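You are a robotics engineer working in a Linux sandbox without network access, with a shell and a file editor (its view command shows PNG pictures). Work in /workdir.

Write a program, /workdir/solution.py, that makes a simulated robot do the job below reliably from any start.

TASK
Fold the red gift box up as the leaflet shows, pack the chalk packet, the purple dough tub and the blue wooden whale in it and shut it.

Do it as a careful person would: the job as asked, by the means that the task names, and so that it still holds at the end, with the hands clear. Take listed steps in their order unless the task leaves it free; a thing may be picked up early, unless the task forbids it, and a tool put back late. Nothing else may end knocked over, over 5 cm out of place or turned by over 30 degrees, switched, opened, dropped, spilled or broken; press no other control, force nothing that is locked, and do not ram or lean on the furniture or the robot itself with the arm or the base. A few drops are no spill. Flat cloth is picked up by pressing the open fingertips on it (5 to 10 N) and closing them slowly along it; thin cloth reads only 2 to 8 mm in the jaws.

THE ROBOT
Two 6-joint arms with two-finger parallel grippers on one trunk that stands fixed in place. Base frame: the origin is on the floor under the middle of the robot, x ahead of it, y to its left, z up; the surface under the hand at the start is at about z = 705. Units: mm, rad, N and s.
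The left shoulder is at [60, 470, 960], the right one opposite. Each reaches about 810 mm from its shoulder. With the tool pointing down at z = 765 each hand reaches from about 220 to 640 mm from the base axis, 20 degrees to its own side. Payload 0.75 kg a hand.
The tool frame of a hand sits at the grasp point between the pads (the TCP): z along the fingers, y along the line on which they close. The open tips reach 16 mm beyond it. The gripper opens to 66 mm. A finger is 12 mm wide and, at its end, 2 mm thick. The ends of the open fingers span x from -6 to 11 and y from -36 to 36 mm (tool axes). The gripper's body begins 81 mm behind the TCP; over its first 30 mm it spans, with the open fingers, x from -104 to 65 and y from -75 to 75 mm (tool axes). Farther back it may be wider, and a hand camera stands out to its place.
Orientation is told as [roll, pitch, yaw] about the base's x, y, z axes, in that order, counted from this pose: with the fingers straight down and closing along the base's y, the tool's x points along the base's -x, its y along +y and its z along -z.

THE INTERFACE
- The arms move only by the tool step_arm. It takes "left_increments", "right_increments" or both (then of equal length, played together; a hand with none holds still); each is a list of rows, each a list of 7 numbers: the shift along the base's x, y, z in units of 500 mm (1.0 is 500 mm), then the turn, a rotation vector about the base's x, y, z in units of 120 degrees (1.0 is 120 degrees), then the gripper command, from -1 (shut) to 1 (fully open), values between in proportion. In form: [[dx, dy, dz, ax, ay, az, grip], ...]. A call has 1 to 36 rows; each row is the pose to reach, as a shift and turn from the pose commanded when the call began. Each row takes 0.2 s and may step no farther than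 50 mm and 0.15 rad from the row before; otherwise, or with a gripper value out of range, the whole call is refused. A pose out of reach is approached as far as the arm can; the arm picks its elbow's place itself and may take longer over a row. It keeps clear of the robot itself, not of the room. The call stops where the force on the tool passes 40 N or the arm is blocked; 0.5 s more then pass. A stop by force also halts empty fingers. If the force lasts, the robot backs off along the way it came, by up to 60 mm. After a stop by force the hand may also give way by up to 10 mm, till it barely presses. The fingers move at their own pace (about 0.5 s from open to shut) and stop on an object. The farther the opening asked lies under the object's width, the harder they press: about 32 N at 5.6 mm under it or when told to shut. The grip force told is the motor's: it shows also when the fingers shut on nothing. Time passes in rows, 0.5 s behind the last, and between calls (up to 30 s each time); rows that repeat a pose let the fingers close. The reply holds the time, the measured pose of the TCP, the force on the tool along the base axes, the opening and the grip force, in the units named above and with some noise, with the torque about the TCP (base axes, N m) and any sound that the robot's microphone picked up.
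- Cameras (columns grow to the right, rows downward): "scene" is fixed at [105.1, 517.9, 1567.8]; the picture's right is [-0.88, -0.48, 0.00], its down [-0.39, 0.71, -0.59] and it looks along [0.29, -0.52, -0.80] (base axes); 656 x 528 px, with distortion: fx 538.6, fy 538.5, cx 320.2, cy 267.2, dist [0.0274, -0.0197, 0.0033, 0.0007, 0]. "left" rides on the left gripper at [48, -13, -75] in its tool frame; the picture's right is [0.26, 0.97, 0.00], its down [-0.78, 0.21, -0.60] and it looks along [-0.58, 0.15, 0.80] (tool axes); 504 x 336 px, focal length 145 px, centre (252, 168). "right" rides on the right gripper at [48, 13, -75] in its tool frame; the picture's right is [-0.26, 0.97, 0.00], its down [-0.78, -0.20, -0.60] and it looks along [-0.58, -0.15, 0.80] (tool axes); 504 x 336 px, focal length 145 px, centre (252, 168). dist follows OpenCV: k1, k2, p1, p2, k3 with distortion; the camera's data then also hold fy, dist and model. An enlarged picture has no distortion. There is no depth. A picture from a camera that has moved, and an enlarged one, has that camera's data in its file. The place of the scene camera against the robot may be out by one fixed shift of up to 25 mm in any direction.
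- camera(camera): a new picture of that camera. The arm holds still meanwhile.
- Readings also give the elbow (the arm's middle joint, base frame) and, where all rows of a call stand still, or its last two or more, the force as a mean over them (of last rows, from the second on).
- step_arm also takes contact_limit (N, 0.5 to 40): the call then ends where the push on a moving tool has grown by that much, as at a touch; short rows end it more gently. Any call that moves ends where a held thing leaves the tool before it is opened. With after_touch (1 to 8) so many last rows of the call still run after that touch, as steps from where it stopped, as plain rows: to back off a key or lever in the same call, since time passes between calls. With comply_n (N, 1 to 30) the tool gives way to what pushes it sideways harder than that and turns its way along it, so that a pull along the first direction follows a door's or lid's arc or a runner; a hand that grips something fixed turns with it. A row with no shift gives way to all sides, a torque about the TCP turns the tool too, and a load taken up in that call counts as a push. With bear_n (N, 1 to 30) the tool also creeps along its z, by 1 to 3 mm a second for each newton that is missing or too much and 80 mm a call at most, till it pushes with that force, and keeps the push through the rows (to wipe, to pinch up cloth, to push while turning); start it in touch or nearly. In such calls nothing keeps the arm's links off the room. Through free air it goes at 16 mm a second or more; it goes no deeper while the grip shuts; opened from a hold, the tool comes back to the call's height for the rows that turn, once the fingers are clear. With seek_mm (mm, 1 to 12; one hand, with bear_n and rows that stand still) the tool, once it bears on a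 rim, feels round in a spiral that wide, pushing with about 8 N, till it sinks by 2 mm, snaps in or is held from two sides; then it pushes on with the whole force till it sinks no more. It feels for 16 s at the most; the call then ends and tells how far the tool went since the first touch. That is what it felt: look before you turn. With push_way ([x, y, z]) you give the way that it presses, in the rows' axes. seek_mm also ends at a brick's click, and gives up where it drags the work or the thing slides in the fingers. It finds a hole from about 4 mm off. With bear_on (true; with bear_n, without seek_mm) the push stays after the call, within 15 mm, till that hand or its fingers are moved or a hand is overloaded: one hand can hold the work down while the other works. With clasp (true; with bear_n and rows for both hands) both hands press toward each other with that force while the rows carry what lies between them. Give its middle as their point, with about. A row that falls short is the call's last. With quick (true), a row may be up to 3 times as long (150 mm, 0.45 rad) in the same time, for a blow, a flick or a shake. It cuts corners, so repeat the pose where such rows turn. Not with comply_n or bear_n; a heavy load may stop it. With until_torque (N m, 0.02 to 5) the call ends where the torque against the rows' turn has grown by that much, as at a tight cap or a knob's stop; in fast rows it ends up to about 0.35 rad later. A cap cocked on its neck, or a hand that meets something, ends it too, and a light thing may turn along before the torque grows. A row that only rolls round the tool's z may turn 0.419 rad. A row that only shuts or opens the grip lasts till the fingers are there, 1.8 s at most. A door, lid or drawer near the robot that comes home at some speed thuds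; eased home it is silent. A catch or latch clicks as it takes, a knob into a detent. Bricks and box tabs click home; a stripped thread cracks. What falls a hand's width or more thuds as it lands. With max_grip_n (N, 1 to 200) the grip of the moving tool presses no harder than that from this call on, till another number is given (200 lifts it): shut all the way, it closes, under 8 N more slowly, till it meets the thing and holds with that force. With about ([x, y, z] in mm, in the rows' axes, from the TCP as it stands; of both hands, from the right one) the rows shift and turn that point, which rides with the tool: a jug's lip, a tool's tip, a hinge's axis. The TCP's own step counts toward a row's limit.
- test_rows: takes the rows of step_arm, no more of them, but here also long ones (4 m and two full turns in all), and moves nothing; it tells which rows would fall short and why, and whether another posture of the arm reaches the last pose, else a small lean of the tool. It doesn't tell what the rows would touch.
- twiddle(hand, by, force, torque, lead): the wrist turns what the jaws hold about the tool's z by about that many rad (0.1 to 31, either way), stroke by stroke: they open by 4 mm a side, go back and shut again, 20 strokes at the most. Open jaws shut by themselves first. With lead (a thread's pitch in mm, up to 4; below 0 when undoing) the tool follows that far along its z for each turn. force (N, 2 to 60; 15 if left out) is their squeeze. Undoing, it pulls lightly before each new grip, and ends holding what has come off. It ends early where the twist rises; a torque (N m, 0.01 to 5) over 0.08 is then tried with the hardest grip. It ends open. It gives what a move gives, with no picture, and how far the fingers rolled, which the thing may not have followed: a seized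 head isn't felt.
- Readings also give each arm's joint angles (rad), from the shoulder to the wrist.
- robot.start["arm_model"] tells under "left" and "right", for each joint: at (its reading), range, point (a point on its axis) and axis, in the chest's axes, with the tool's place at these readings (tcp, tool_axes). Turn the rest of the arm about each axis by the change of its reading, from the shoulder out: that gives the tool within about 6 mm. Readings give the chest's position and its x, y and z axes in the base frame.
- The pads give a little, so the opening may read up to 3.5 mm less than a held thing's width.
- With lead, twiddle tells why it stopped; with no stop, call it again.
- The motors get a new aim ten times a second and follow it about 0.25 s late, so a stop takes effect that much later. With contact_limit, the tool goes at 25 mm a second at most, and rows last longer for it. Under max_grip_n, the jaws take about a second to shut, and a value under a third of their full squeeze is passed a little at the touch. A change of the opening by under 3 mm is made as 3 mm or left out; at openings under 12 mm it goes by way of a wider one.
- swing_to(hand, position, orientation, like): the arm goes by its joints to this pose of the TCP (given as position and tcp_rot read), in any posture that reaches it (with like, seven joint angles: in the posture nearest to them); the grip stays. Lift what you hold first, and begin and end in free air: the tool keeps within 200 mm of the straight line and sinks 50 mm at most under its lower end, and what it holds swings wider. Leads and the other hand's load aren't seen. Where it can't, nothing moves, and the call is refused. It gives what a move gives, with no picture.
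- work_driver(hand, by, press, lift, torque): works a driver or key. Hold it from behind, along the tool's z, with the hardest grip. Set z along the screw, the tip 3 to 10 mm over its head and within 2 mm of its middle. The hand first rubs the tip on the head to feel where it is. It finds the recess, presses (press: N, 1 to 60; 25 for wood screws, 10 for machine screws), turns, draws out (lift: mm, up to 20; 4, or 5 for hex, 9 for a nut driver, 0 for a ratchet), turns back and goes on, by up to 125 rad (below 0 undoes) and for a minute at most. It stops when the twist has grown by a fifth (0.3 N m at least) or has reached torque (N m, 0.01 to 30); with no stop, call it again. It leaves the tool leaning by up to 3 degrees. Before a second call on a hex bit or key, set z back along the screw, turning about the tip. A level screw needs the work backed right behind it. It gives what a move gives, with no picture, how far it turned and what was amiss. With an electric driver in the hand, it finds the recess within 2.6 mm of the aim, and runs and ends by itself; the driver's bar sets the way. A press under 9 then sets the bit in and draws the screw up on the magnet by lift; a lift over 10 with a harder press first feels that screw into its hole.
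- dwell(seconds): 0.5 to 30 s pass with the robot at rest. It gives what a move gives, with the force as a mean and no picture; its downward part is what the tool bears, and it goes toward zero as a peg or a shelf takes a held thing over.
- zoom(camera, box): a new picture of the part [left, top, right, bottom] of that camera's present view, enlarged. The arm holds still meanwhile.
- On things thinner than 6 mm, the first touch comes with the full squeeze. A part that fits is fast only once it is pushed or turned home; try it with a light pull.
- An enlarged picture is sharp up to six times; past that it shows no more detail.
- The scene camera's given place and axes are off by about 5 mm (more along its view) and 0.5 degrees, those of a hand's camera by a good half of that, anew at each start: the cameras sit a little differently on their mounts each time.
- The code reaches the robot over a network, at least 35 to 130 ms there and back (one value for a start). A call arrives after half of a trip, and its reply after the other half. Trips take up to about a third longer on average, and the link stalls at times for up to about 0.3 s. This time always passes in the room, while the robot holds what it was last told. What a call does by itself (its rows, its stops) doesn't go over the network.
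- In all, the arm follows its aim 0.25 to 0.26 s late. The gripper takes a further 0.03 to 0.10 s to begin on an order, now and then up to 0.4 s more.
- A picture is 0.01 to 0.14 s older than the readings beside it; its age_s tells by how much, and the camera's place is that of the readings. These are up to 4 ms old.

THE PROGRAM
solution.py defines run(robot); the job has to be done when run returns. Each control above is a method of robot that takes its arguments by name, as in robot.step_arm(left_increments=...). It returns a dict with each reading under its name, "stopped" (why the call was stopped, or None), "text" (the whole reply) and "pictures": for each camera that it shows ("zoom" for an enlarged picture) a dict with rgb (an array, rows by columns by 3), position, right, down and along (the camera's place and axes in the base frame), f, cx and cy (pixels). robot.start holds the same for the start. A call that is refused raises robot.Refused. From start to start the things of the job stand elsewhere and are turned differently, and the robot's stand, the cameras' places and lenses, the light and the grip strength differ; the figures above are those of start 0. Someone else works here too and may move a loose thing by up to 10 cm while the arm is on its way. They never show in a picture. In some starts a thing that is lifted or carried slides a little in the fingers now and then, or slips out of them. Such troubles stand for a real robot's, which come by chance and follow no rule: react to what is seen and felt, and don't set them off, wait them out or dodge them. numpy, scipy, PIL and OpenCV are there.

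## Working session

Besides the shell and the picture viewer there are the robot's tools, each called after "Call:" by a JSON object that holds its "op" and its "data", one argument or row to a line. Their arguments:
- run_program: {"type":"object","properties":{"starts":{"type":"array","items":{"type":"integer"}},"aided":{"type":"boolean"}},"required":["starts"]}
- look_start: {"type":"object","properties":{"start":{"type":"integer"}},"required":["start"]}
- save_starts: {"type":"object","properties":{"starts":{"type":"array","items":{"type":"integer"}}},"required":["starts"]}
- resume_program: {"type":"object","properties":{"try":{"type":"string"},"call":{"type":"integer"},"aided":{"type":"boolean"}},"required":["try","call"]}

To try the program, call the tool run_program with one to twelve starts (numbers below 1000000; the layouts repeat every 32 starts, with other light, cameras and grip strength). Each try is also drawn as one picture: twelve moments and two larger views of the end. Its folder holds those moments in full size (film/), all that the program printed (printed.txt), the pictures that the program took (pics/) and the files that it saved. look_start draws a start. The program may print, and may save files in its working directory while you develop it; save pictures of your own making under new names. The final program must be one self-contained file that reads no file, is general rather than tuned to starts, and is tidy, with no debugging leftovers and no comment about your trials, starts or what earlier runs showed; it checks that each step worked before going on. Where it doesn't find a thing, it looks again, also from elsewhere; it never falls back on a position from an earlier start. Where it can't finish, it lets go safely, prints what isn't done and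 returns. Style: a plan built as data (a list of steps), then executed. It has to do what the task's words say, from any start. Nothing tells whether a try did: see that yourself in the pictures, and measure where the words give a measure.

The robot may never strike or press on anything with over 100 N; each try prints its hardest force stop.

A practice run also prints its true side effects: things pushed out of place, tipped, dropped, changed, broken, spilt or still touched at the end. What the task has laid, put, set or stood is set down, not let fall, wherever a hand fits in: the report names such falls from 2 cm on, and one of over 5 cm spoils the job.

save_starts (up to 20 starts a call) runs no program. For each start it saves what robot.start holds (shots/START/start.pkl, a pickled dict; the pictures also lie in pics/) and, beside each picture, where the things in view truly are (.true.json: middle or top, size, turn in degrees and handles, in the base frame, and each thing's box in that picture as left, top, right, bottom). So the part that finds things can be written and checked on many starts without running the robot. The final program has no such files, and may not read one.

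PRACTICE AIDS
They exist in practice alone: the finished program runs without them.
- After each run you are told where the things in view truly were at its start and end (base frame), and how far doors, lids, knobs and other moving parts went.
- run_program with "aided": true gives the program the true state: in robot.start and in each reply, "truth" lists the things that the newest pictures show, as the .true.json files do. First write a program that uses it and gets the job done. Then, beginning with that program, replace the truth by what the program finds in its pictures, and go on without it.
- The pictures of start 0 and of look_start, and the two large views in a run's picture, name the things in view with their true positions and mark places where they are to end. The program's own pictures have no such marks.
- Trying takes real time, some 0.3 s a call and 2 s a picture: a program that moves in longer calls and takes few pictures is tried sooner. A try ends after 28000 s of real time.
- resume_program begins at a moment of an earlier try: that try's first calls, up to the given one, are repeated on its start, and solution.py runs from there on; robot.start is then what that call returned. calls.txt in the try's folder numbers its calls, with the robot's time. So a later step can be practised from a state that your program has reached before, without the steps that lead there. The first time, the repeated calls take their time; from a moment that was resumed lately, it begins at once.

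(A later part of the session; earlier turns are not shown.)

View /workdir/v/m.png

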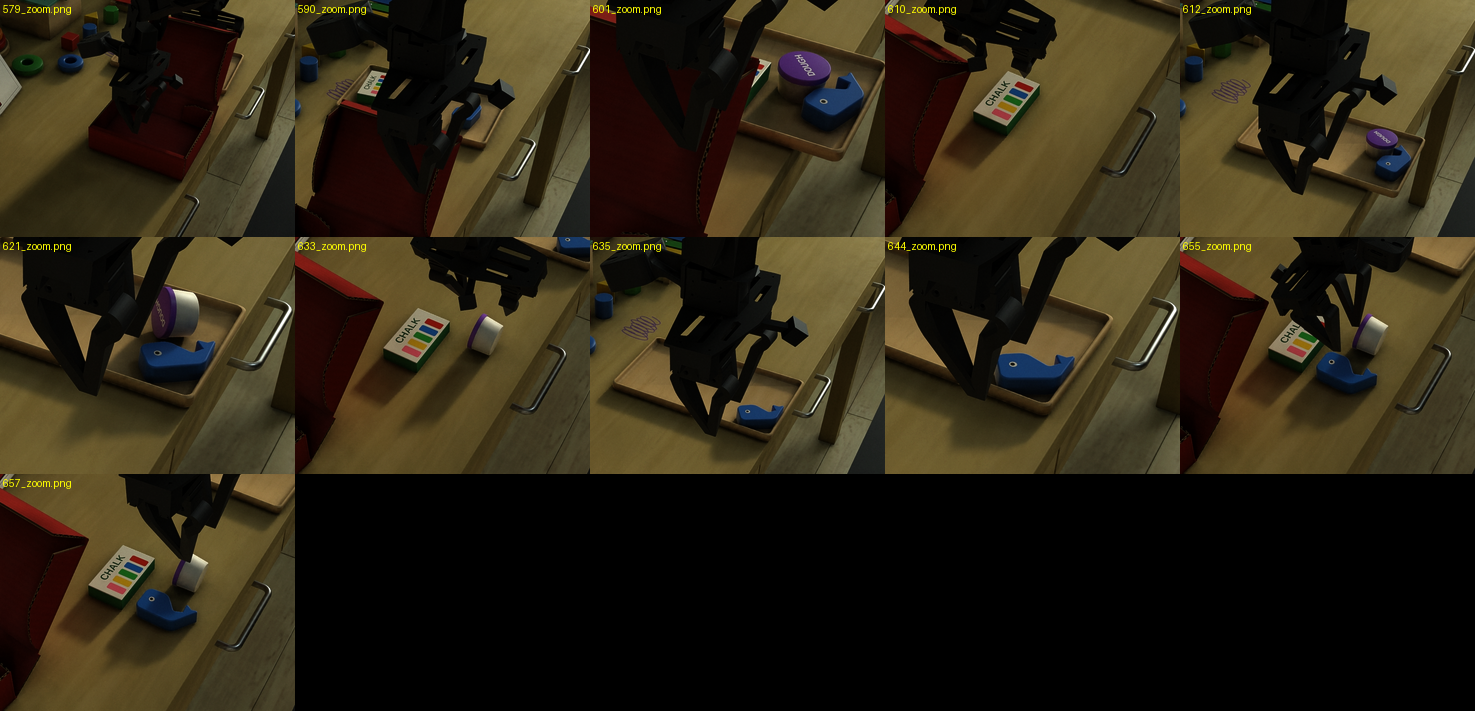

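```bash
cd /workdir; ls; wc -l src/*.py e9.py e10.py dev.py r.py off.py lay.py; cat mk.sh last.sh; cat src/a_base.py src/b_arm.py
```

```text
__pycache__
dev.py
e1.py
e10.py
e2.py
e3.py
e4.py
e5.py
e6.py
e7.py
e8.py
e9.py
fing.py
fit0.py
fit1.py
kin.py
last.sh
lay.py
lib0.py
lib1.py
mk.sh
mont.py
off.py
old_cal.py
pics
r.py
rcal.pkl
runs
shots
solution.py
src
start0
t.py
t2.py
tab.py
util.py
v
   80 src/a_base.py
  261 src/b_arm.py
   96 src/c_box.py
  170 src/d_see.py
   78 src/f_fold.py
  153 e9.py
   35 e10.py
   52 dev.py
   18 r.py
   20 off.py
   15 lay.py
  978 total
#!/bin/bash
cd /workdir; cat src/[a-x]_*.py dev.py "$@" > solution.py; python3 -m py_compile solution.py
#!/bin/bash
R=$(ls -d /workdir/runs/* | tail -1); cat $R/log.txt | sed 's/  */ /g; s/\[ /[/g; s/ \]/]/g; s/\.0,/,/g; s/\.0\]/]/g' | sed -E "s/ (${3:-zzz})=[-0-9~]+//g" | cut -c1-${1:-260}; echo $R; ls $R/pics/*.png | tail -${2:-16} | xargs -n1 basename | sed 's/.png//' | tr '\n' ' '
import math
import re
from itertools import takewhile

import numpy as np
import cv2
from scipy.ndimage import map_coordinates
from scipy.optimize import least_squares
from scipy.spatial.transform import Rotation

X, Y, Z = np.eye(3)
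DOWN = np.diag([-1.0, 1.0, -1.0])   # tool axes with the fingers straight down
TIP = 16.0                          # fingertips beyond the TCP
OPEN = 66.0                         # widest jaw


class Failed(Exception):
    """A step could not be done."""


# ---------------------------------------------------------------- geometry

def unit(v):
    v = np.asarray(v, float)
    return v / np.linalg.norm(v)


def rot(axis, angle):
    x, y, z = axis
    k = np.array([[0, -z, y], [z, 0, -x], [-y, x, 0]])
    return np.eye(3) + math.sin(angle) * k + (1 - math.cos(angle)) * k @ k


def turn(axis, degrees):
    return rot(axis, math.radians(degrees))


def exp_rot(v):
    angle = np.linalg.norm(v)
    return np.eye(3) if angle < 1e-12 else rot(np.asarray(v) / angle, angle)


def log_rot(r):
    return Rotation.from_matrix(r).as_rotvec()


def sind(a):
    return np.sin(np.radians(a))


def cosd(a):
    return np.cos(np.radians(a))


def heading(v):
    return math.degrees(math.atan2(v[1], v[0]))


def wrap(degrees):
    return (degrees + 180) % 360 - 180


def tool(yaw, lean_to=0.0, lean=0.0):
    """Tool axes: turned by yaw, with the wrist leaning toward the heading lean_to."""
    return turn((-sind(lean_to), cosd(lean_to), 0), lean) @ turn(Z, yaw) @ DOWN


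def project(cam, points):
    d = np.asarray(points, float) - cam['position']
    depth = np.maximum(d @ cam['along'], 1.0)
    x, y = d @ cam['right'] / depth, d @ cam['down'] / depth
    if 'dist' in cam:
        k1, k2, p1, p2, k3 = cam['dist']
        r2 = np.minimum(x * x + y * y, 2)
        g = 1 + k1 * r2 + k2 * r2 ** 2 + k3 * r2 ** 3
        x, y = (x * g + 2 * p1 * x * y + p2 * (r2 + 2 * x * x),
                y * g + p1 * (r2 + 2 * y * y) + 2 * p2 * x * y)
    return np.stack([cam['cx'] + cam['f'] * x, cam['cy'] + cam.get('fy', cam['f']) * y], -1)


# ---------------------------------------------------------------- the arms

class Arm:
    """Kinematics and friction of one arm. Its angles are: swivel, shoulder, elbow, roll, pitch, roll."""

    # Lag of each joint behind its aim (rad): constant, per load, per side, per side and load.
    FRICTION = np.array([[0, 0, 4, 0], [0, 0, 8, 5], [0, 0, 6, 5], [0, 0, 3, 0], [0, 0, 4, 0], [0, 0, 5, 0]]) / 1000
    FRICTION_SPREAD = np.array([2, 12, 3, 4]) / 1000
    STIFFNESS = np.array([350, 350, 400, 140, 140, 100])     # N m per rad

    def __init__(self, start, name):
        model = start['arm_model'][name]
        shoulder, elbow, wrist = (np.array(model['point'][j]) for j in (1, 3, 5))
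        self.shoulder = shoulder + np.round(start['chest position'], -1)
        self.upper, self.fore = np.linalg.norm(elbow - shoulder), np.linalg.norm(wrist - elbow)
        self.hand = np.linalg.norm(model['tcp'] - wrist)
        self.crank = model['at'][3] - math.acos(unit(elbow - shoulder) @ unit(wrist - elbow))
        self.sense = np.sign(model['axis'][0][2])
        self.limits = np.delete(model['range'], 2, 0) + np.array([0, 1, -1, 0, 0, 0])[:, None] * self.crank
        self.offsets = np.zeros(6)      # true joint angles less the read ones
        self.mount = np.zeros(6)        # shift and turn of the hand camera on its mount
        self.side = np.zeros(6)         # the way each joint last slid, -1 to 1
        self.friction = self.FRICTION.copy()
        self.lags = []

    def chain(self, q):
        """TCP, tool axes, and a point and the axis of every joint."""
        r, p, points, axes = np.eye(3), self.shoulder, [], []
        for axis, angle, length in zip((Z, Y, Y, Z, Y, Z), q, (0, self.upper, self.fore, 0, self.hand, 0)):
            points.append(p)
            axes.append(r @ axis)
            r = r @ rot(axis, angle)
            p = p + length * r[:, 2]
        return p, r, np.array(points), np.array(axes)

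    def forward(self, q):
        return self.chain(q)[:2]

    def inverse(self, p, r, near=None):
        d = p - self.hand * r[:, 2] - self.shoulder
        bend = math.acos(np.clip((d @ d - self.upper ** 2 - self.fore ** 2) / (2 * self.upper * self.fore), -1, 1))
        tilt = math.atan2(math.hypot(d[0], d[1]), d[2]) - math.atan2(self.fore * math.sin(bend),
                                                                     self.upper + self.fore * math.cos(bend))
        swivel = math.atan2(d[1], d[0])
        m = (rot(Z, swivel) @ rot(Y, tilt + bend)).T @ r
        q = np.array([swivel, tilt, bend, math.atan2(m[1, 2], m[0, 2]), math.acos(np.clip(m[2, 2], -1, 1)),
                      math.atan2(m[2, 1], -m[2, 0])])
        if near is not None:
            q += 2 * np.pi * np.round((near - q) / (2 * np.pi))
        return q

    def margin(self, poses):
        """How far (rad) a path keeps from the joint limits, full stretch and the straight wrist."""
        q, worst = None, 1.0
        for p, r, *_ in poses:
            q = self.inverse(p, r, q)
            read = q - self.offsets
            worst = min(worst, (read - self.limits[:, 0]).min(), (self.limits[:, 1] - read).min(),
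                        read[2] - 0.2, 2 * (read[4] - 0.1))
        return worst

    def robot_angles(self, q):
        s = self.sense
        return [float(v) for v in (s * q[0], q[1] - self.crank, 0, q[2] + self.crank, s * q[3], q[4], s * q[5])]

    def friction_terms(self, q, side):
        p, r, points, axes = self.chain(q)
        masses = [((points[1] + points[2]) / 2, 1), ((points[2] + points[4]) / 2, 3),
                  (p - 120 * r[:, 2] - 10 * r[:, 0], 5)]
        load = 0.0012 * sum(np.sum(axes * np.cross(c - points, -Z), 1) * (np.arange(6) <= last) for c, last in masses)
        return np.stack([np.ones(6), load, side, side * np.abs(load)], 1)

    def lag(self, q, side):
        return np.sum(self.friction_terms(q, side) * self.friction, 1)

    def give(self, q, force):
        """How far the joints give when the fingertips exert this force."""
        p, r, points, axes = self.chain(q)
        return np.cross(axes, p + TIP * r[:, 2] - points) @ force / 1000 / self.STIFFNESS

    def learn(self, q, side, lag, slid):
        """Refit the friction to the lags seen after free moves, the latest counting most."""
        self.lags = self.lags[-59:] + [(self.friction_terms(q, side), lag, slid)]
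        terms, lags, used = (np.array(v) for v in zip(*self.lags))
        weights = used * 0.93 ** np.arange(len(lags))[::-1, None] / 0.0015 ** 2
        for j in range(6):
            f, w = terms[:, j], weights[:, j]
            self.friction[j] = self.FRICTION[j] + np.linalg.solve(
                f.T @ (f * w[:, None]) + np.diag(self.FRICTION_SPREAD ** -2),
                f.T @ (w * (lags[:, j] - f @ self.FRICTION[j])))

    def camera(self, picture, offsets=None, mount=None):
        """The picture with its camera where it truly was."""
        offsets = self.offsets if offsets is None else offsets
        mount = self.mount if mount is None else mount
        p, r = self.forward(picture['angles'])
        true_p, true_r = self.forward(picture['angles'] + offsets)
        m = true_r @ exp_rot(mount[3:]) @ r.T
        return dict(picture, position=true_p + true_r @ (r.T @ (picture['position'] - p) + mount[:3]),
                    **{k: m @ picture[k] for k in ('right', 'down', 'along')})


class Hand:
    """Moves one hand through poses (TCP, tool axes, jaw gap) given as they truly are."""

    def __init__(self, session, name):
        self.session, self.name = session, name
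        self.arm = Arm(session.last, name)
        self.aim = self.read()          # the pose that the robot has been told
        self.goal = (*self.read(), self.gap)

    def reading(self, key):
        return self.session.last[f'{self.name}_{key}']

    @property
    def gap(self):
        return self.reading('finger_gap')

    @property
    def squeeze(self):
        return self.reading('gripper_force')

    def read(self):
        return np.array(self.reading('position')), Rotation.from_euler('xyz', self.reading('tcp_rot')).as_matrix() @ DOWN

    def angles(self):
        near = np.delete(self.reading('joint angles'), 2) * [self.arm.sense, 1, 1, self.arm.sense, 1, self.arm.sense]
        return self.arm.inverse(*self.read(), near)

    def pose(self):
        return self.arm.forward(self.angles() + self.arm.offsets)

    def picture(self):
        self.session.call('dwell', seconds=0.5)
        shot = self.session.call('camera', camera=self.name)['pictures'][self.name]
        return dict(shot, angles=self.angles(), gap=self.gap)

    def swing(self, p, r):
        """Go by the joints through free air. This also makes the aim known exactly."""
        q = self.arm.inverse(p, r) - self.arm.offsets
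        before = self.angles()
        self.aim = self.arm.forward(q)
        self.session.call('swing_to', hand=self.name, position=self.aim[0].tolist(), like=self.arm.robot_angles(q),
                          orientation=Rotation.from_matrix(self.aim[1] @ DOWN).as_euler('xyz').tolist())
        self.arm.side = np.clip(self.arm.side + (self.angles() - before) / 0.001, -1, 1)
        self.goal = (*self.pose(), self.goal[2])

    def path(self, waypoints, step=30.0, swivel=0.09):
        """Poses along straight lines through the waypoints; None keeps that part of the pose."""
        (p, r, g), poses = self.goal, []
        for waypoint in waypoints:
            p2, r2, g2 = (old if new is None else new for old, new in zip((p, r, g), (*waypoint, None, None)))
            v = log_rot(r2 @ r.T)
            n = max(1, math.ceil(np.linalg.norm(p2 - p) / step), math.ceil(np.linalg.norm(v) / swivel))
            poses += [(p + (p2 - p) * t, exp_rot(v * t) @ r, g + (g2 - g) * t) for t in np.arange(1, n + 1) / n]
            p, r, g = np.asarray(p2, float), r2, g2
        return poses

    def rows(self, poses, pushes):
        """For each pose, joint aims that lead it by the joints' lag and give, in steps that the robot takes."""
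        arm, rows = self.arm, []
        q, side, told = self.angles() + arm.offsets, arm.side, arm.inverse(*self.aim, self.angles())
        for index, (pose, push) in enumerate(zip(poses, pushes)):
            new = arm.inverse(*pose[:2], q)
            side = np.clip(side + (new - q) / 0.001, -1, 1)
            aim = new - arm.offsets + arm.lag(new, side) + arm.give(new, -push * Z)
            (p, r), (p2, r2) = arm.forward(told), arm.forward(aim)
            n = math.ceil(max(1, np.linalg.norm(p2 - p) / 45, np.linalg.norm(log_rot(r2 @ r.T)) / 0.135,
                              np.abs(aim - told).max() / 0.2))
            rows += [dict(index=index, goal=pose, angles=told + (aim - told) * k / n, side=side,
                          slid=np.abs(new - q) > 0.004) for k in range(1, n + 1)]
            q, told = new, aim
        return rows

    def increment(self, row):
        (p0, r0), (p, r) = self.aim, self.arm.forward(row['angles'])
        return [*((p - p0) / 500).tolist(), *(log_rot(r @ r0.T) / math.radians(120)).tolist(),
                float(np.clip(2 * row['goal'][2] / OPEN - 1, -1, 1))]

    def arrive(self, row):
        self.aim, self.goal, self.arm.side = self.arm.forward(row['angles']), row['goal'], row['side']

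    def halt(self, before, gap, why):
        """Take note of where a stop has left the hand."""
        self.arm.side = np.clip(self.arm.side + (self.angles() - before) / 0.001, -1, 1)
        self.goal = (*self.pose(), gap)
        self.aim = self.arm.forward(self.angles() + self.arm.lag(self.angles(), self.arm.side) * ('measured one' not in why))

    def play(self, poses, push=0.0, free=False, carrying=False, **options):
        """Run through the poses, pressing down with push (N). Returns why the robot stopped early, or None."""
        pushes = np.broadcast_to(push, len(poses))
        rows = self.rows(poses, pushes)
        while rows:
            increments = list(takewhile(lambda v: np.linalg.norm(v[3:6]) < 1, map(self.increment, rows[:36])))
            last, before = rows[len(increments) - 1], self.angles()
            stopped = self.session.call('step_arm', **{f'{self.name}_increments': increments}, **options)['stopped']
            if stopped:
                at = re.search(r'row (\d+)', stopped)
                last = rows[min(int(at[1]), len(increments)) - 1] if at else last
                self.halt(before, last['goal'][2], stopped)
                if carrying or 'left the tool' not in stopped:
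                    return stopped
                rest = last['index'] + 1        # card that slides out of the jaws is no reason to stop
                return self.play(poses[rest:], pushes[rest:], **options)
            self.arrive(last)
            rows = rows[len(increments):]
            if free:
                self.arm.learn(self.angles(), last['side'], last['angles'] - self.angles(), last['slid'])
        return None

    def move(self, *waypoints, step=30.0, swivel=0.09, **options):
        return self.play(self.path(waypoints, step, swivel), **options)

    def fly(self, *waypoints, within=None):
        """Move through free air, easing in; with a tolerance, trim what error is left."""
        poses = [self.goal] + self.path(waypoints)
        (p, r, _), (p2, r2, g) = poses[-2:]
        v = log_rot(r2 @ r.T)
        stopped = self.play(poses[1:-1] + [(p + (p2 - p) * t, exp_rot(v * t) @ r, g) for t in (0.6, 0.85, 1)], free=True)
        for _ in range(2):
            if stopped or within is None or np.linalg.norm(self.pose()[0] - p2) < within:
                break
            self.aim = self.arm.forward(self.angles() + self.arm.lag(self.angles(), self.arm.side))
            stopped = self.play([self.goal] * 2)
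        return stopped

    def touch(self, depth, force=5):
        """Sink slowly by up to depth. True if the hand met something."""
        return self.move((self.goal[0] - depth * Z,), step=0.7, contact_limit=force) is not None


def play_together(tracks):
    """Run both hands through their poses, which lie close together, in step. Returns why they stopped early, or None."""
    session = next(iter(tracks)).session
    rows = {hand: hand.rows(poses, np.zeros(len(poses))) for hand, poses in tracks.items()}
    count = max(map(len, rows.values()))
    for first in range(0, count, 36):
        part = {hand: (own + own[-1:] * count)[first:min(count, first + 36)] for hand, own in rows.items()}
        before = {hand: hand.angles() for hand in tracks}
        stopped = session.call('step_arm', **{f'{hand.name}_increments': [hand.increment(row) for row in own]
                                              for hand, own in part.items()})['stopped']
        for hand, own in part.items():
            hand.halt(before[hand], own[-1]['goal'][2], stopped) if stopped else hand.arrive(own[-1])
        if stopped:
            return stopped
    return None


class Session:
    """The robot with its latest readings."""

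    def __init__(self, robot):
        self.robot, self.last = robot, robot.start

    def call(self, name, **arguments):
        reply = getattr(self.robot, name)(**arguments)
        if 'left_position' in reply:
            self.last = reply
        return reply
```

```bash
cd /workdir; cat src/c_box.py src/d_see.py src/f_fold.py
```

```text
# ---------------------------------------------------------------- the box

CARD = 3.0      # thickness


def box_panels():
    """name: (parent, a point of its crease, direction away from the crease, outline), on the flat blank.

    The origin is the middle of the floor and y points toward the lid."""
    def both(half):
        return half + [(-x, y) for x, y in half[::-1]]

    panels = {
        'floor': (None, (0, 0), (1, 0), both([(91.5, -76.6), (91.5, 76.6)])),
        'front wall': ('floor', (0, -76.6), (0, -1), both([(93.5, -127.7), (93.5, -76.6)])),
        'wall top': ('front wall', (0, -127.7), (0, -1), both([(89, -134.5), (89, -127.7)])),
        'inner wall': ('wall top', (0, -134.5), (0, -1),
                       both([(33, -185), (35, -188), (65, -188), (67, -185), (86, -185), (89, -134.5)])),
        'back wall': ('floor', (0, 76.6), (0, 1), both([(93.5, 76.6), (93.5, 127.6)])),
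        'lid': ('back wall', (0, 127.6), (0, 1), both([(87.2, 127.6), (87.2, 270.7)])),
        'lid flap': ('lid', (0, 270.7), (0, 1), both([(82, 270.7), (70.5, 314)])),
    }
    for side, s in (('right', 1), ('left', -1)):
        def placed(outline, t=1):
            return [(s * x, t * y) for x, y in outline][::s * t]

        panels[f'{side} side'] = ('floor', (91.5 * s, 0), (s, 0),
                                  placed([(91.5, -73.2), (143, -73.2), (143, 73.2), (91.5, 73.2)]))
        for end, t in (('front', -1), ('back', 1)):
            panels[f'{side} {end} ear'] = (f'{side} side', (118 * s, 73.2 * t), (0, t),
                                           placed([(95, 73.2), (141, 73.2), (141, 113.5), (131, 133), (95, 133)], t))
        panels[f'{side} lid wing'] = ('lid', (87.2 * s, 212), (s, 0),
                                      placed([(87.2, 135), (100, 142), (112, 153), (130, 182), (130, 248), (87.2, 264)]))
    return {name: (parent, np.array([*at, CARD / 2]), np.array([*out, 0.0]), np.array(outline, float))
            for name, (parent, at, out, outline) in panels.items()}


PANELS = box_panels()


def lineage(name):
    return [name] + lineage(PANELS[name][0]) if name else []


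def panel_length(name):
    _, at, out, outline = PANELS[name]
    return np.sort((outline - at[:2]) @ out[:2])[-1 - 4 * (name == 'inner wall')]


class Box:
    """Where the box stands and how far each crease is bent (degrees)."""

    def __init__(self, origin, axes, bends=None):
        self.origin, self.axes = np.array(origin, float), axes
        self.bends = dict.fromkeys(PANELS, 0.0) | (bends or {})

    def frames(self):
        """For each panel, the turn and shift that take it from the flat blank to the room."""
        frames = {None: (self.axes, self.origin)}
        for name, (parent, at, out, _) in PANELS.items():
            r, t = frames[parent]
            bend = turn((out[1], -out[0], 0), self.bends[name])
            frames[name] = (r @ bend, t + r @ (at - bend @ at))
        return frames

    def at(self, x, y, z=0.0):
        return self.origin + self.axes @ (x, y, z)

    def section(self, name, flip=1, along=0.0):
        """The plane across a crease whose parent panel lies flat."""
        _, at, out, _ = PANELS[name]
        return Section(self.at(*at[:2]) + along * self.axes @ np.cross(Z, out), self.axes @ out, self.axes[:, 2], flip)


class Section:
    """A plane across a crease: e points outward from the crease, h up from the table.

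    The jaws close in this plane; roll lifts the outer finger above the inner one."""

    def __init__(self, origin, out, up, flip):
        self.origin, self.out, self.up, self.flip = origin, out, up, flip

    def point(self, e, h):
        return self.origin + e * self.out + h * self.up

    def pose(self, e, h, roll, gap, finger=-1):
        """The pose with the tip of the inner finger (-1), the outer one (1) or their middle (0) at (e, h)."""
        across = self.out * cosd(roll) + self.up * sind(roll)
        z = self.out * sind(roll) - self.up * cosd(roll)
        y = across * self.flip
        return self.point(e, h) - finger * across * gap / 2 - TIP * z, np.stack([np.cross(y, z), y, z], 1), gap

    def local(self, p):
        return np.array([(p - self.origin) @ self.out, (p - self.origin) @ self.up])


# ---------------------------------------------------------------- seeing the fingers and the box

def profiles(image, centres, normals, reach):
    """The image sampled every quarter pixel along a short line through each centre."""
    steps = np.arange(-reach, reach + 0.01, 0.25)
    q = centres[:, None] + normals[:, None] * steps[:, None] - 0.5
    return steps, map_coordinates(image, [q[..., 1], q[..., 0]], order=1, cval=np.nan)


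def step_place(values, first, width):
    """Where, in samples from first, a profile makes its step within the given width."""
    part = np.take_along_axis(values, np.clip(first[:, None] + np.arange(width + 1), 0, values.shape[1] - 1), 1)
    share = (part[:, -1:] - part) / (part[:, -1:] - part[:, :1] + 1e-6)
    return np.clip(share, -0.2, 1.2).sum(1) - 0.5


def image_normals(cam, points, tangents, outward):
    p = project(cam, points)
    t = project(cam, points + tangents) - p
    n = np.c_[t[:, 1], -t[:, 0]] / (np.linalg.norm(t, axis=1)[:, None] + 1e-9)
    return p, n * np.sign(np.sum(n * (project(cam, points + outward) - p), 1))[:, None]


# Outline edges of an open finger (tool axes, y from its pad): from, to, outward, points.
FINGER_EDGES = [((-4.1, 0.7, 8), (-19.9, 4.9, -37), (-1, 0, 0), 14),
                ((8.7, 3.8, 13), (14.4, 14.9, -14), (0, 1, 0), 14),
                ((0, 0, 15.9), (5, 0, 15.9), (0, 0, 1), 5)]


def find_mount(arm, pictures):
    """How the hand camera sits on its mount, from where it sees its own fingers."""
    spread = np.r_[2.5, 2.5, 2.5, np.radians([0.25] * 3)]
    views = []
    for picture in pictures:
        p, r = arm.forward(picture['angles'])
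        edges = [(np.linspace(a, b, n) + Y * picture['gap'] / 2, np.tile(unit(np.subtract(b, a)), (n, 1)),
                  np.tile(out, (n, 1))) for a, b, out, n in FINGER_EDGES]
        points, tangents, outward = (np.vstack([v * (1, s, 1) for v in part for s in (1, -1)]) @ r.T for part in zip(*edges))
        views.append((picture, picture['rgb'].mean(2) + 10, points + p, tangents, outward))
    x = np.zeros(6)
    for reach in (12, 8, 6, 4, 3, 3):
        found = []
        for picture, grey, points, tangents, outward in views:
            p, n = image_normals(arm.camera(picture, np.zeros(6), x * spread), points, tangents, outward)
            steps, v = profiles(grey, p, n, reach + 1)
            rise = np.nan_to_num(np.log(v[:, 8:] / v[:, :-8]))
            k = rise.argmax(1)
            place = np.clip(np.nan_to_num(steps[k] + (step_place(v, k - 3, 14) - 3) / 4), -reach, reach)
            found.append((picture, points, p + n * place[:, None], n * (rise.max(1) > 0.15)[:, None]))

        def misfit(x):
            return np.concatenate([np.sum((project(arm.camera(picture, np.zeros(6), x * spread), points) - e) * n, 1)
                                   for picture, points, e, n in found] + [0.4 * x])

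        x = least_squares(misfit, x, loss='cauchy', f_scale=max(0.4, reach / 6), max_nfev=8).x
    return x * spread


def outline_samples():
    """For each panel: points along its outline, with their tangents and outward normals."""
    samples = {}
    for name, (_, _, _, outline) in PANELS.items():
        rows = []
        for a, b in zip(outline, np.roll(outline, -1, 0)):
            length, t = np.linalg.norm(b - a), unit(b - a)
            if length > 20:
                rows += [[*(a + s * t), 0, *t, 0, t[1], -t[0], 0] for s in np.linspace(3, length - 3, int(length / 4))]
        samples[name] = np.array(rows).reshape(-1, 3, 3).transpose(1, 0, 2)
    return samples


SAMPLES = outline_samples()
HULLS = {name: cv2.convexHull(panel[3].astype('f4'))[:, 0].astype(float) for name, panel in PANELS.items()}


def first_card(frames, eye, points):
    """How far along each ray from the eye the card is first met (1 is at the point), or infinity."""
    nearest = np.full(len(points), np.inf)
    for name, hull in HULLS.items():
        r, t = frames[name]
        start, ray = (eye - t) @ r, (points - eye) @ r
        far = (CARD / 2 - start[2]) / (ray[:, 2] + 1e-9)
        offset = (start[:2] + far[:, None] * ray[:, :2])[:, None] - hull
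        edge = np.roll(hull, -1, 0) - hull
        inside = (edge[:, 0] * offset[..., 1] - edge[:, 1] * offset[..., 0] >= 0).all(1)
        nearest = np.where(inside & (far > 0), np.minimum(nearest, far), nearest)
    return nearest


def silhouette(box, cam):
    """Points of the box's outline against its surroundings: place, panel, pixel and outward normal there."""
    frames, eye, parts = box.frames(), cam['position'], []
    for index, (name, (flat, tangents, normals)) in enumerate(SAMPLES.items()):
        r, t = frames[name]
        view = (eye - t) @ r - flat
        upper = (np.sum(view * normals, 1) > 0) != (view[:, 2] > CARD / 2)
        parts.append(((flat + CARD * upper[:, None] * Z) @ r.T + t, tangents @ r.T,
                      (normals + (2 * upper[:, None] - 1) * Z) @ r.T, np.full(len(flat), index)))
    points, tangents, outward, panel = (np.concatenate(v) for v in zip(*parts))
    aside = np.cross(points - eye, tangents)
    aside *= (np.sign(np.sum(aside * outward, 1)) / (np.linalg.norm(aside, axis=1) + 1e-9))[:, None]
    depth = (points - eye) @ cam['along']
    p, n = image_normals(cam, points, tangents, aside)
    keep = (depth > 25) & (p > 4).all(1) & (p < np.array(cam['rgb'].shape[1::-1]) - 4).all(1)
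    for pixels in (1, 4):
        keep[keep] = np.isinf(first_card(frames, eye, (points + aside * (pixels * depth / cam['f'])[:, None])[keep]))
    return points[keep], panel[keep], p[keep], n[keep]


def redness(rgb):
    r, g, b = (rgb[..., c].astype('f4') for c in range(3))
    return (r - np.maximum(g, b)) / (r + g + 12)


def card_edges(cam, p, n, reach):
    """Along each normal, how far off red card gives way to something lighter; nan where it doesn't."""
    steps, green = profiles(cam['rgb'][..., 1].astype('f4') + 6, p, n, min(40, math.ceil(reach.max())) + 5)
    red = profiles(cam['red'], p, n, steps[-1])[1]
    inner = np.fmax(red[:, :-40], red[:, 12:-28])
    rise = np.log(green[:, 24:-16] / green[:, 16:-24]) * (inner > 0.22) * (red[:, 30:-10] < 0.5 * inner)
    off = steps[20:-20] / reach[:, None]
    rise = np.nan_to_num(rise) * (np.abs(off) <= 1)
    k = (rise * (1 - 0.4 * off ** 2)).argmax(1)
    place = steps[k + 14] + step_place(green, k + 14, 12) / 4
    return np.where(rise[np.arange(len(k)), k] > 0.2, place, np.nan)


def fit_box(box, cams, pose_spread, bend_spread):
    """The box that best matches the pictures, given how far its pose (mm, degrees) and bends may be off.

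    Also gives, for each loose bend, how uncertain it remains, and the share of the outline that was found."""
    names, loose = list(PANELS), list(bend_spread)
    cams = [dict(cam, red=redness(cam['rgb'])) for cam in cams]
    spread = np.r_[pose_spread, list(bend_spread.values())]
    moved_by = np.array([[hinge in lineage(name) for hinge in loose] for name in names])
    x, doubt = np.zeros(len(spread)), np.eye(len(spread))

    def state():
        v = x * spread
        return Box(box.origin + v[:3], exp_rot(np.radians(v[3:6])) @ box.axes,
                   box.bends | {name: box.bends[name] + d for name, d in zip(loose, v[6:])})

    for slack in (1, 1, 0.7, 0.5, 0.3, 0.15, 0.08, 0.04, 0.02, 0.02):
        now, rows = state(), []
        frames = now.frames()
        for cam in cams:
            points, panel, p, n = silhouette(now, cam)
            if not len(p):
                continue
            pull = np.stack([np.sum((project(cam, points + 0.1 * axis) - p) * n, 1) * 10 for axis in (X, Y, Z)], 1)
            columns = [pull, np.radians(np.cross(points - now.origin, pull))]
            for j, name in enumerate(loose):
                (r, t), (_, at, out, _) = frames[name], PANELS[name]
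                columns.append(np.radians(np.cross(points - r @ at - t, pull) @ r @ np.cross(out, Z) * moved_by[panel, j]))
            slope = np.column_stack(columns) * spread
            reach = 2 + 2.5 * np.sqrt(np.sum((slope @ doubt) * slope, 1) + slack ** 2 * np.sum(slope ** 2, 1))
            rows.append((slope, card_edges(cam, p, n, reach), reach, panel))
        if not rows:
            return box, dict(bend_spread), 0.0
        slope, off, reach, panel = (np.concatenate(v) for v in zip(*rows))
        seen, change = np.isfinite(off), np.zeros(len(x))
        slope, off, scale = slope[seen], off[seen], np.clip(reach[seen], 0, 40) / 4
        for _ in range(4):
            weight = 0.25 / (scale ** 2 + (off - slope @ change) ** 2)
            doubt = np.linalg.inv(slope.T @ (slope * weight[:, None]) + np.eye(len(x)))
            change = doubt @ (slope.T @ (off * weight) - x)
        x += change
    return state(), dict(zip(loose, (np.sqrt(np.diag(doubt)) * spread)[6:])), np.sum(np.abs(off) < 1) / len(seen)


# ---------------------------------------------------------------- folding

TAPER = 0.093       # the pads lean apart behind their tips by this much per mm
SQUARE = -1.5       # roll at which one tip is on the card and the other just over the table
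FULL_ROLL = 47.0
BEAR = dict(bear_n=13, push_way=[0, 0, -1])


def set_after(peak):
    """The bend that a crease keeps once it has been bent this far."""
    return max(0.0, 0.6 * (peak - 17))


class Flap:
    """A panel seen along its crease. A narrow strip between two creases may come before it and takes half the bend."""

    def __init__(self, length, strip=0.0):
        self.length, self.strip = length, strip

    def point(self, bend, share=1.0):
        """The point of its outer face at this share of its length."""
        along, normal = np.array([cosd(bend), sind(bend)]), np.array([sind(bend), -cosd(bend)])
        root = self.strip * np.array([cosd(bend / 2), sind(bend / 2)]) + (0, CARD / 2)
        return root + share * self.length * along + CARD / 2 * normal

    def jaw_gap(self, bend, roll, anchor):
        """The gap at which the outer finger meets it while the inner one stands at anchor."""
        across, up = np.array([cosd(roll), sind(roll)]), np.array([-sind(roll), cosd(roll)])
        edge, normal = self.point(bend) - (anchor, CARD), np.array([sind(bend), -cosd(bend)])
        return edge @ (across - TAPER * up) if bend < roll + 85 else (edge @ normal) / (across @ normal)

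    def course(self, bend, most, inmost):
        """Where the inner finger stands, and the (bend, roll) by which the outer one lifts it as far as it can.

        A low flap's edge sticks on the pad and rises with the roll; a steep one slides and can be shut in the jaws."""
        e, h = self.point(bend)
        anchor = max(inmost, e - TAPER * h - OPEN + 4)
        held_at = (self.point(bend) - (anchor, CARD)) @ (-sind(SQUARE), cosd(SQUARE))
        roll, course = SQUARE, [(bend, SQUARE)]
        while bend - roll < 42 and roll < (FULL_ROLL if held_at > 8 else 38) and bend < most:
            bend += 3
            edge = self.point(bend) - (anchor, CARD)
            roll = min(FULL_ROLL, heading(edge) - math.degrees(math.asin(held_at / np.linalg.norm(edge))))
            course.append((bend, roll))
        while bend - roll >= 42 and bend < most:
            bend = min(most, bend + 5)
            roll = min(roll + 3.5, FULL_ROLL, heading(self.point(bend, 0.75) - (anchor, CARD)))
            course.append((bend, roll))
        return anchor, course


def leaned(pose, pivot, change):
    """The pose turned about a point."""
    return (pivot + change @ (pose[0] - pivot), change @ pose[1], *pose[2:])


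def ear_poses(box, name, flip, most=140):
    """One finger stands inside the corner, where it backs the side, and the other sweeps the ear round against it."""
    side, _, out, _ = PANELS[name]
    inward, ahead = -box.axes @ PANELS[side][2], box.axes @ out
    anchor = np.array([17.0, -30.0])
    foot = box.at(PANELS[side][1][0], PANELS[name][1][1], CARD) + anchor[0] * inward + anchor[1] * ahead
    overhang = 50 * cosd(box.bends[side]) - 30 * sind(min(0, box.bends[name]))
    swings = np.arange(25, 70)
    clear = anchor[0] - (OPEN + 4) * sind(swings) + 19 * cosd(swings) < -overhang - 8
    first = swings[np.argmax(clear)] if clear.any() else swings[-1]
    tips = [anchor + OPEN * np.array([-sind(first), cosd(first)])]
    for bend in np.linspace(0, most, 15):
        radius = 28 + 4 * bend / 140
        tips.append(radius * np.array([sind(bend), cosd(bend)]) + CARD / 2 * np.array([-cosd(bend), sind(bend)]))
    return [Section(foot, unit(u * inward + v * ahead), box.axes[:, 2], flip).pose(0, 0, 3.5, min(OPEN, math.hypot(u, v)))
            for u, v in tips - anchor]


def raised(pose, by):
    return (pose[0] + by * Z, *pose[1:])
```

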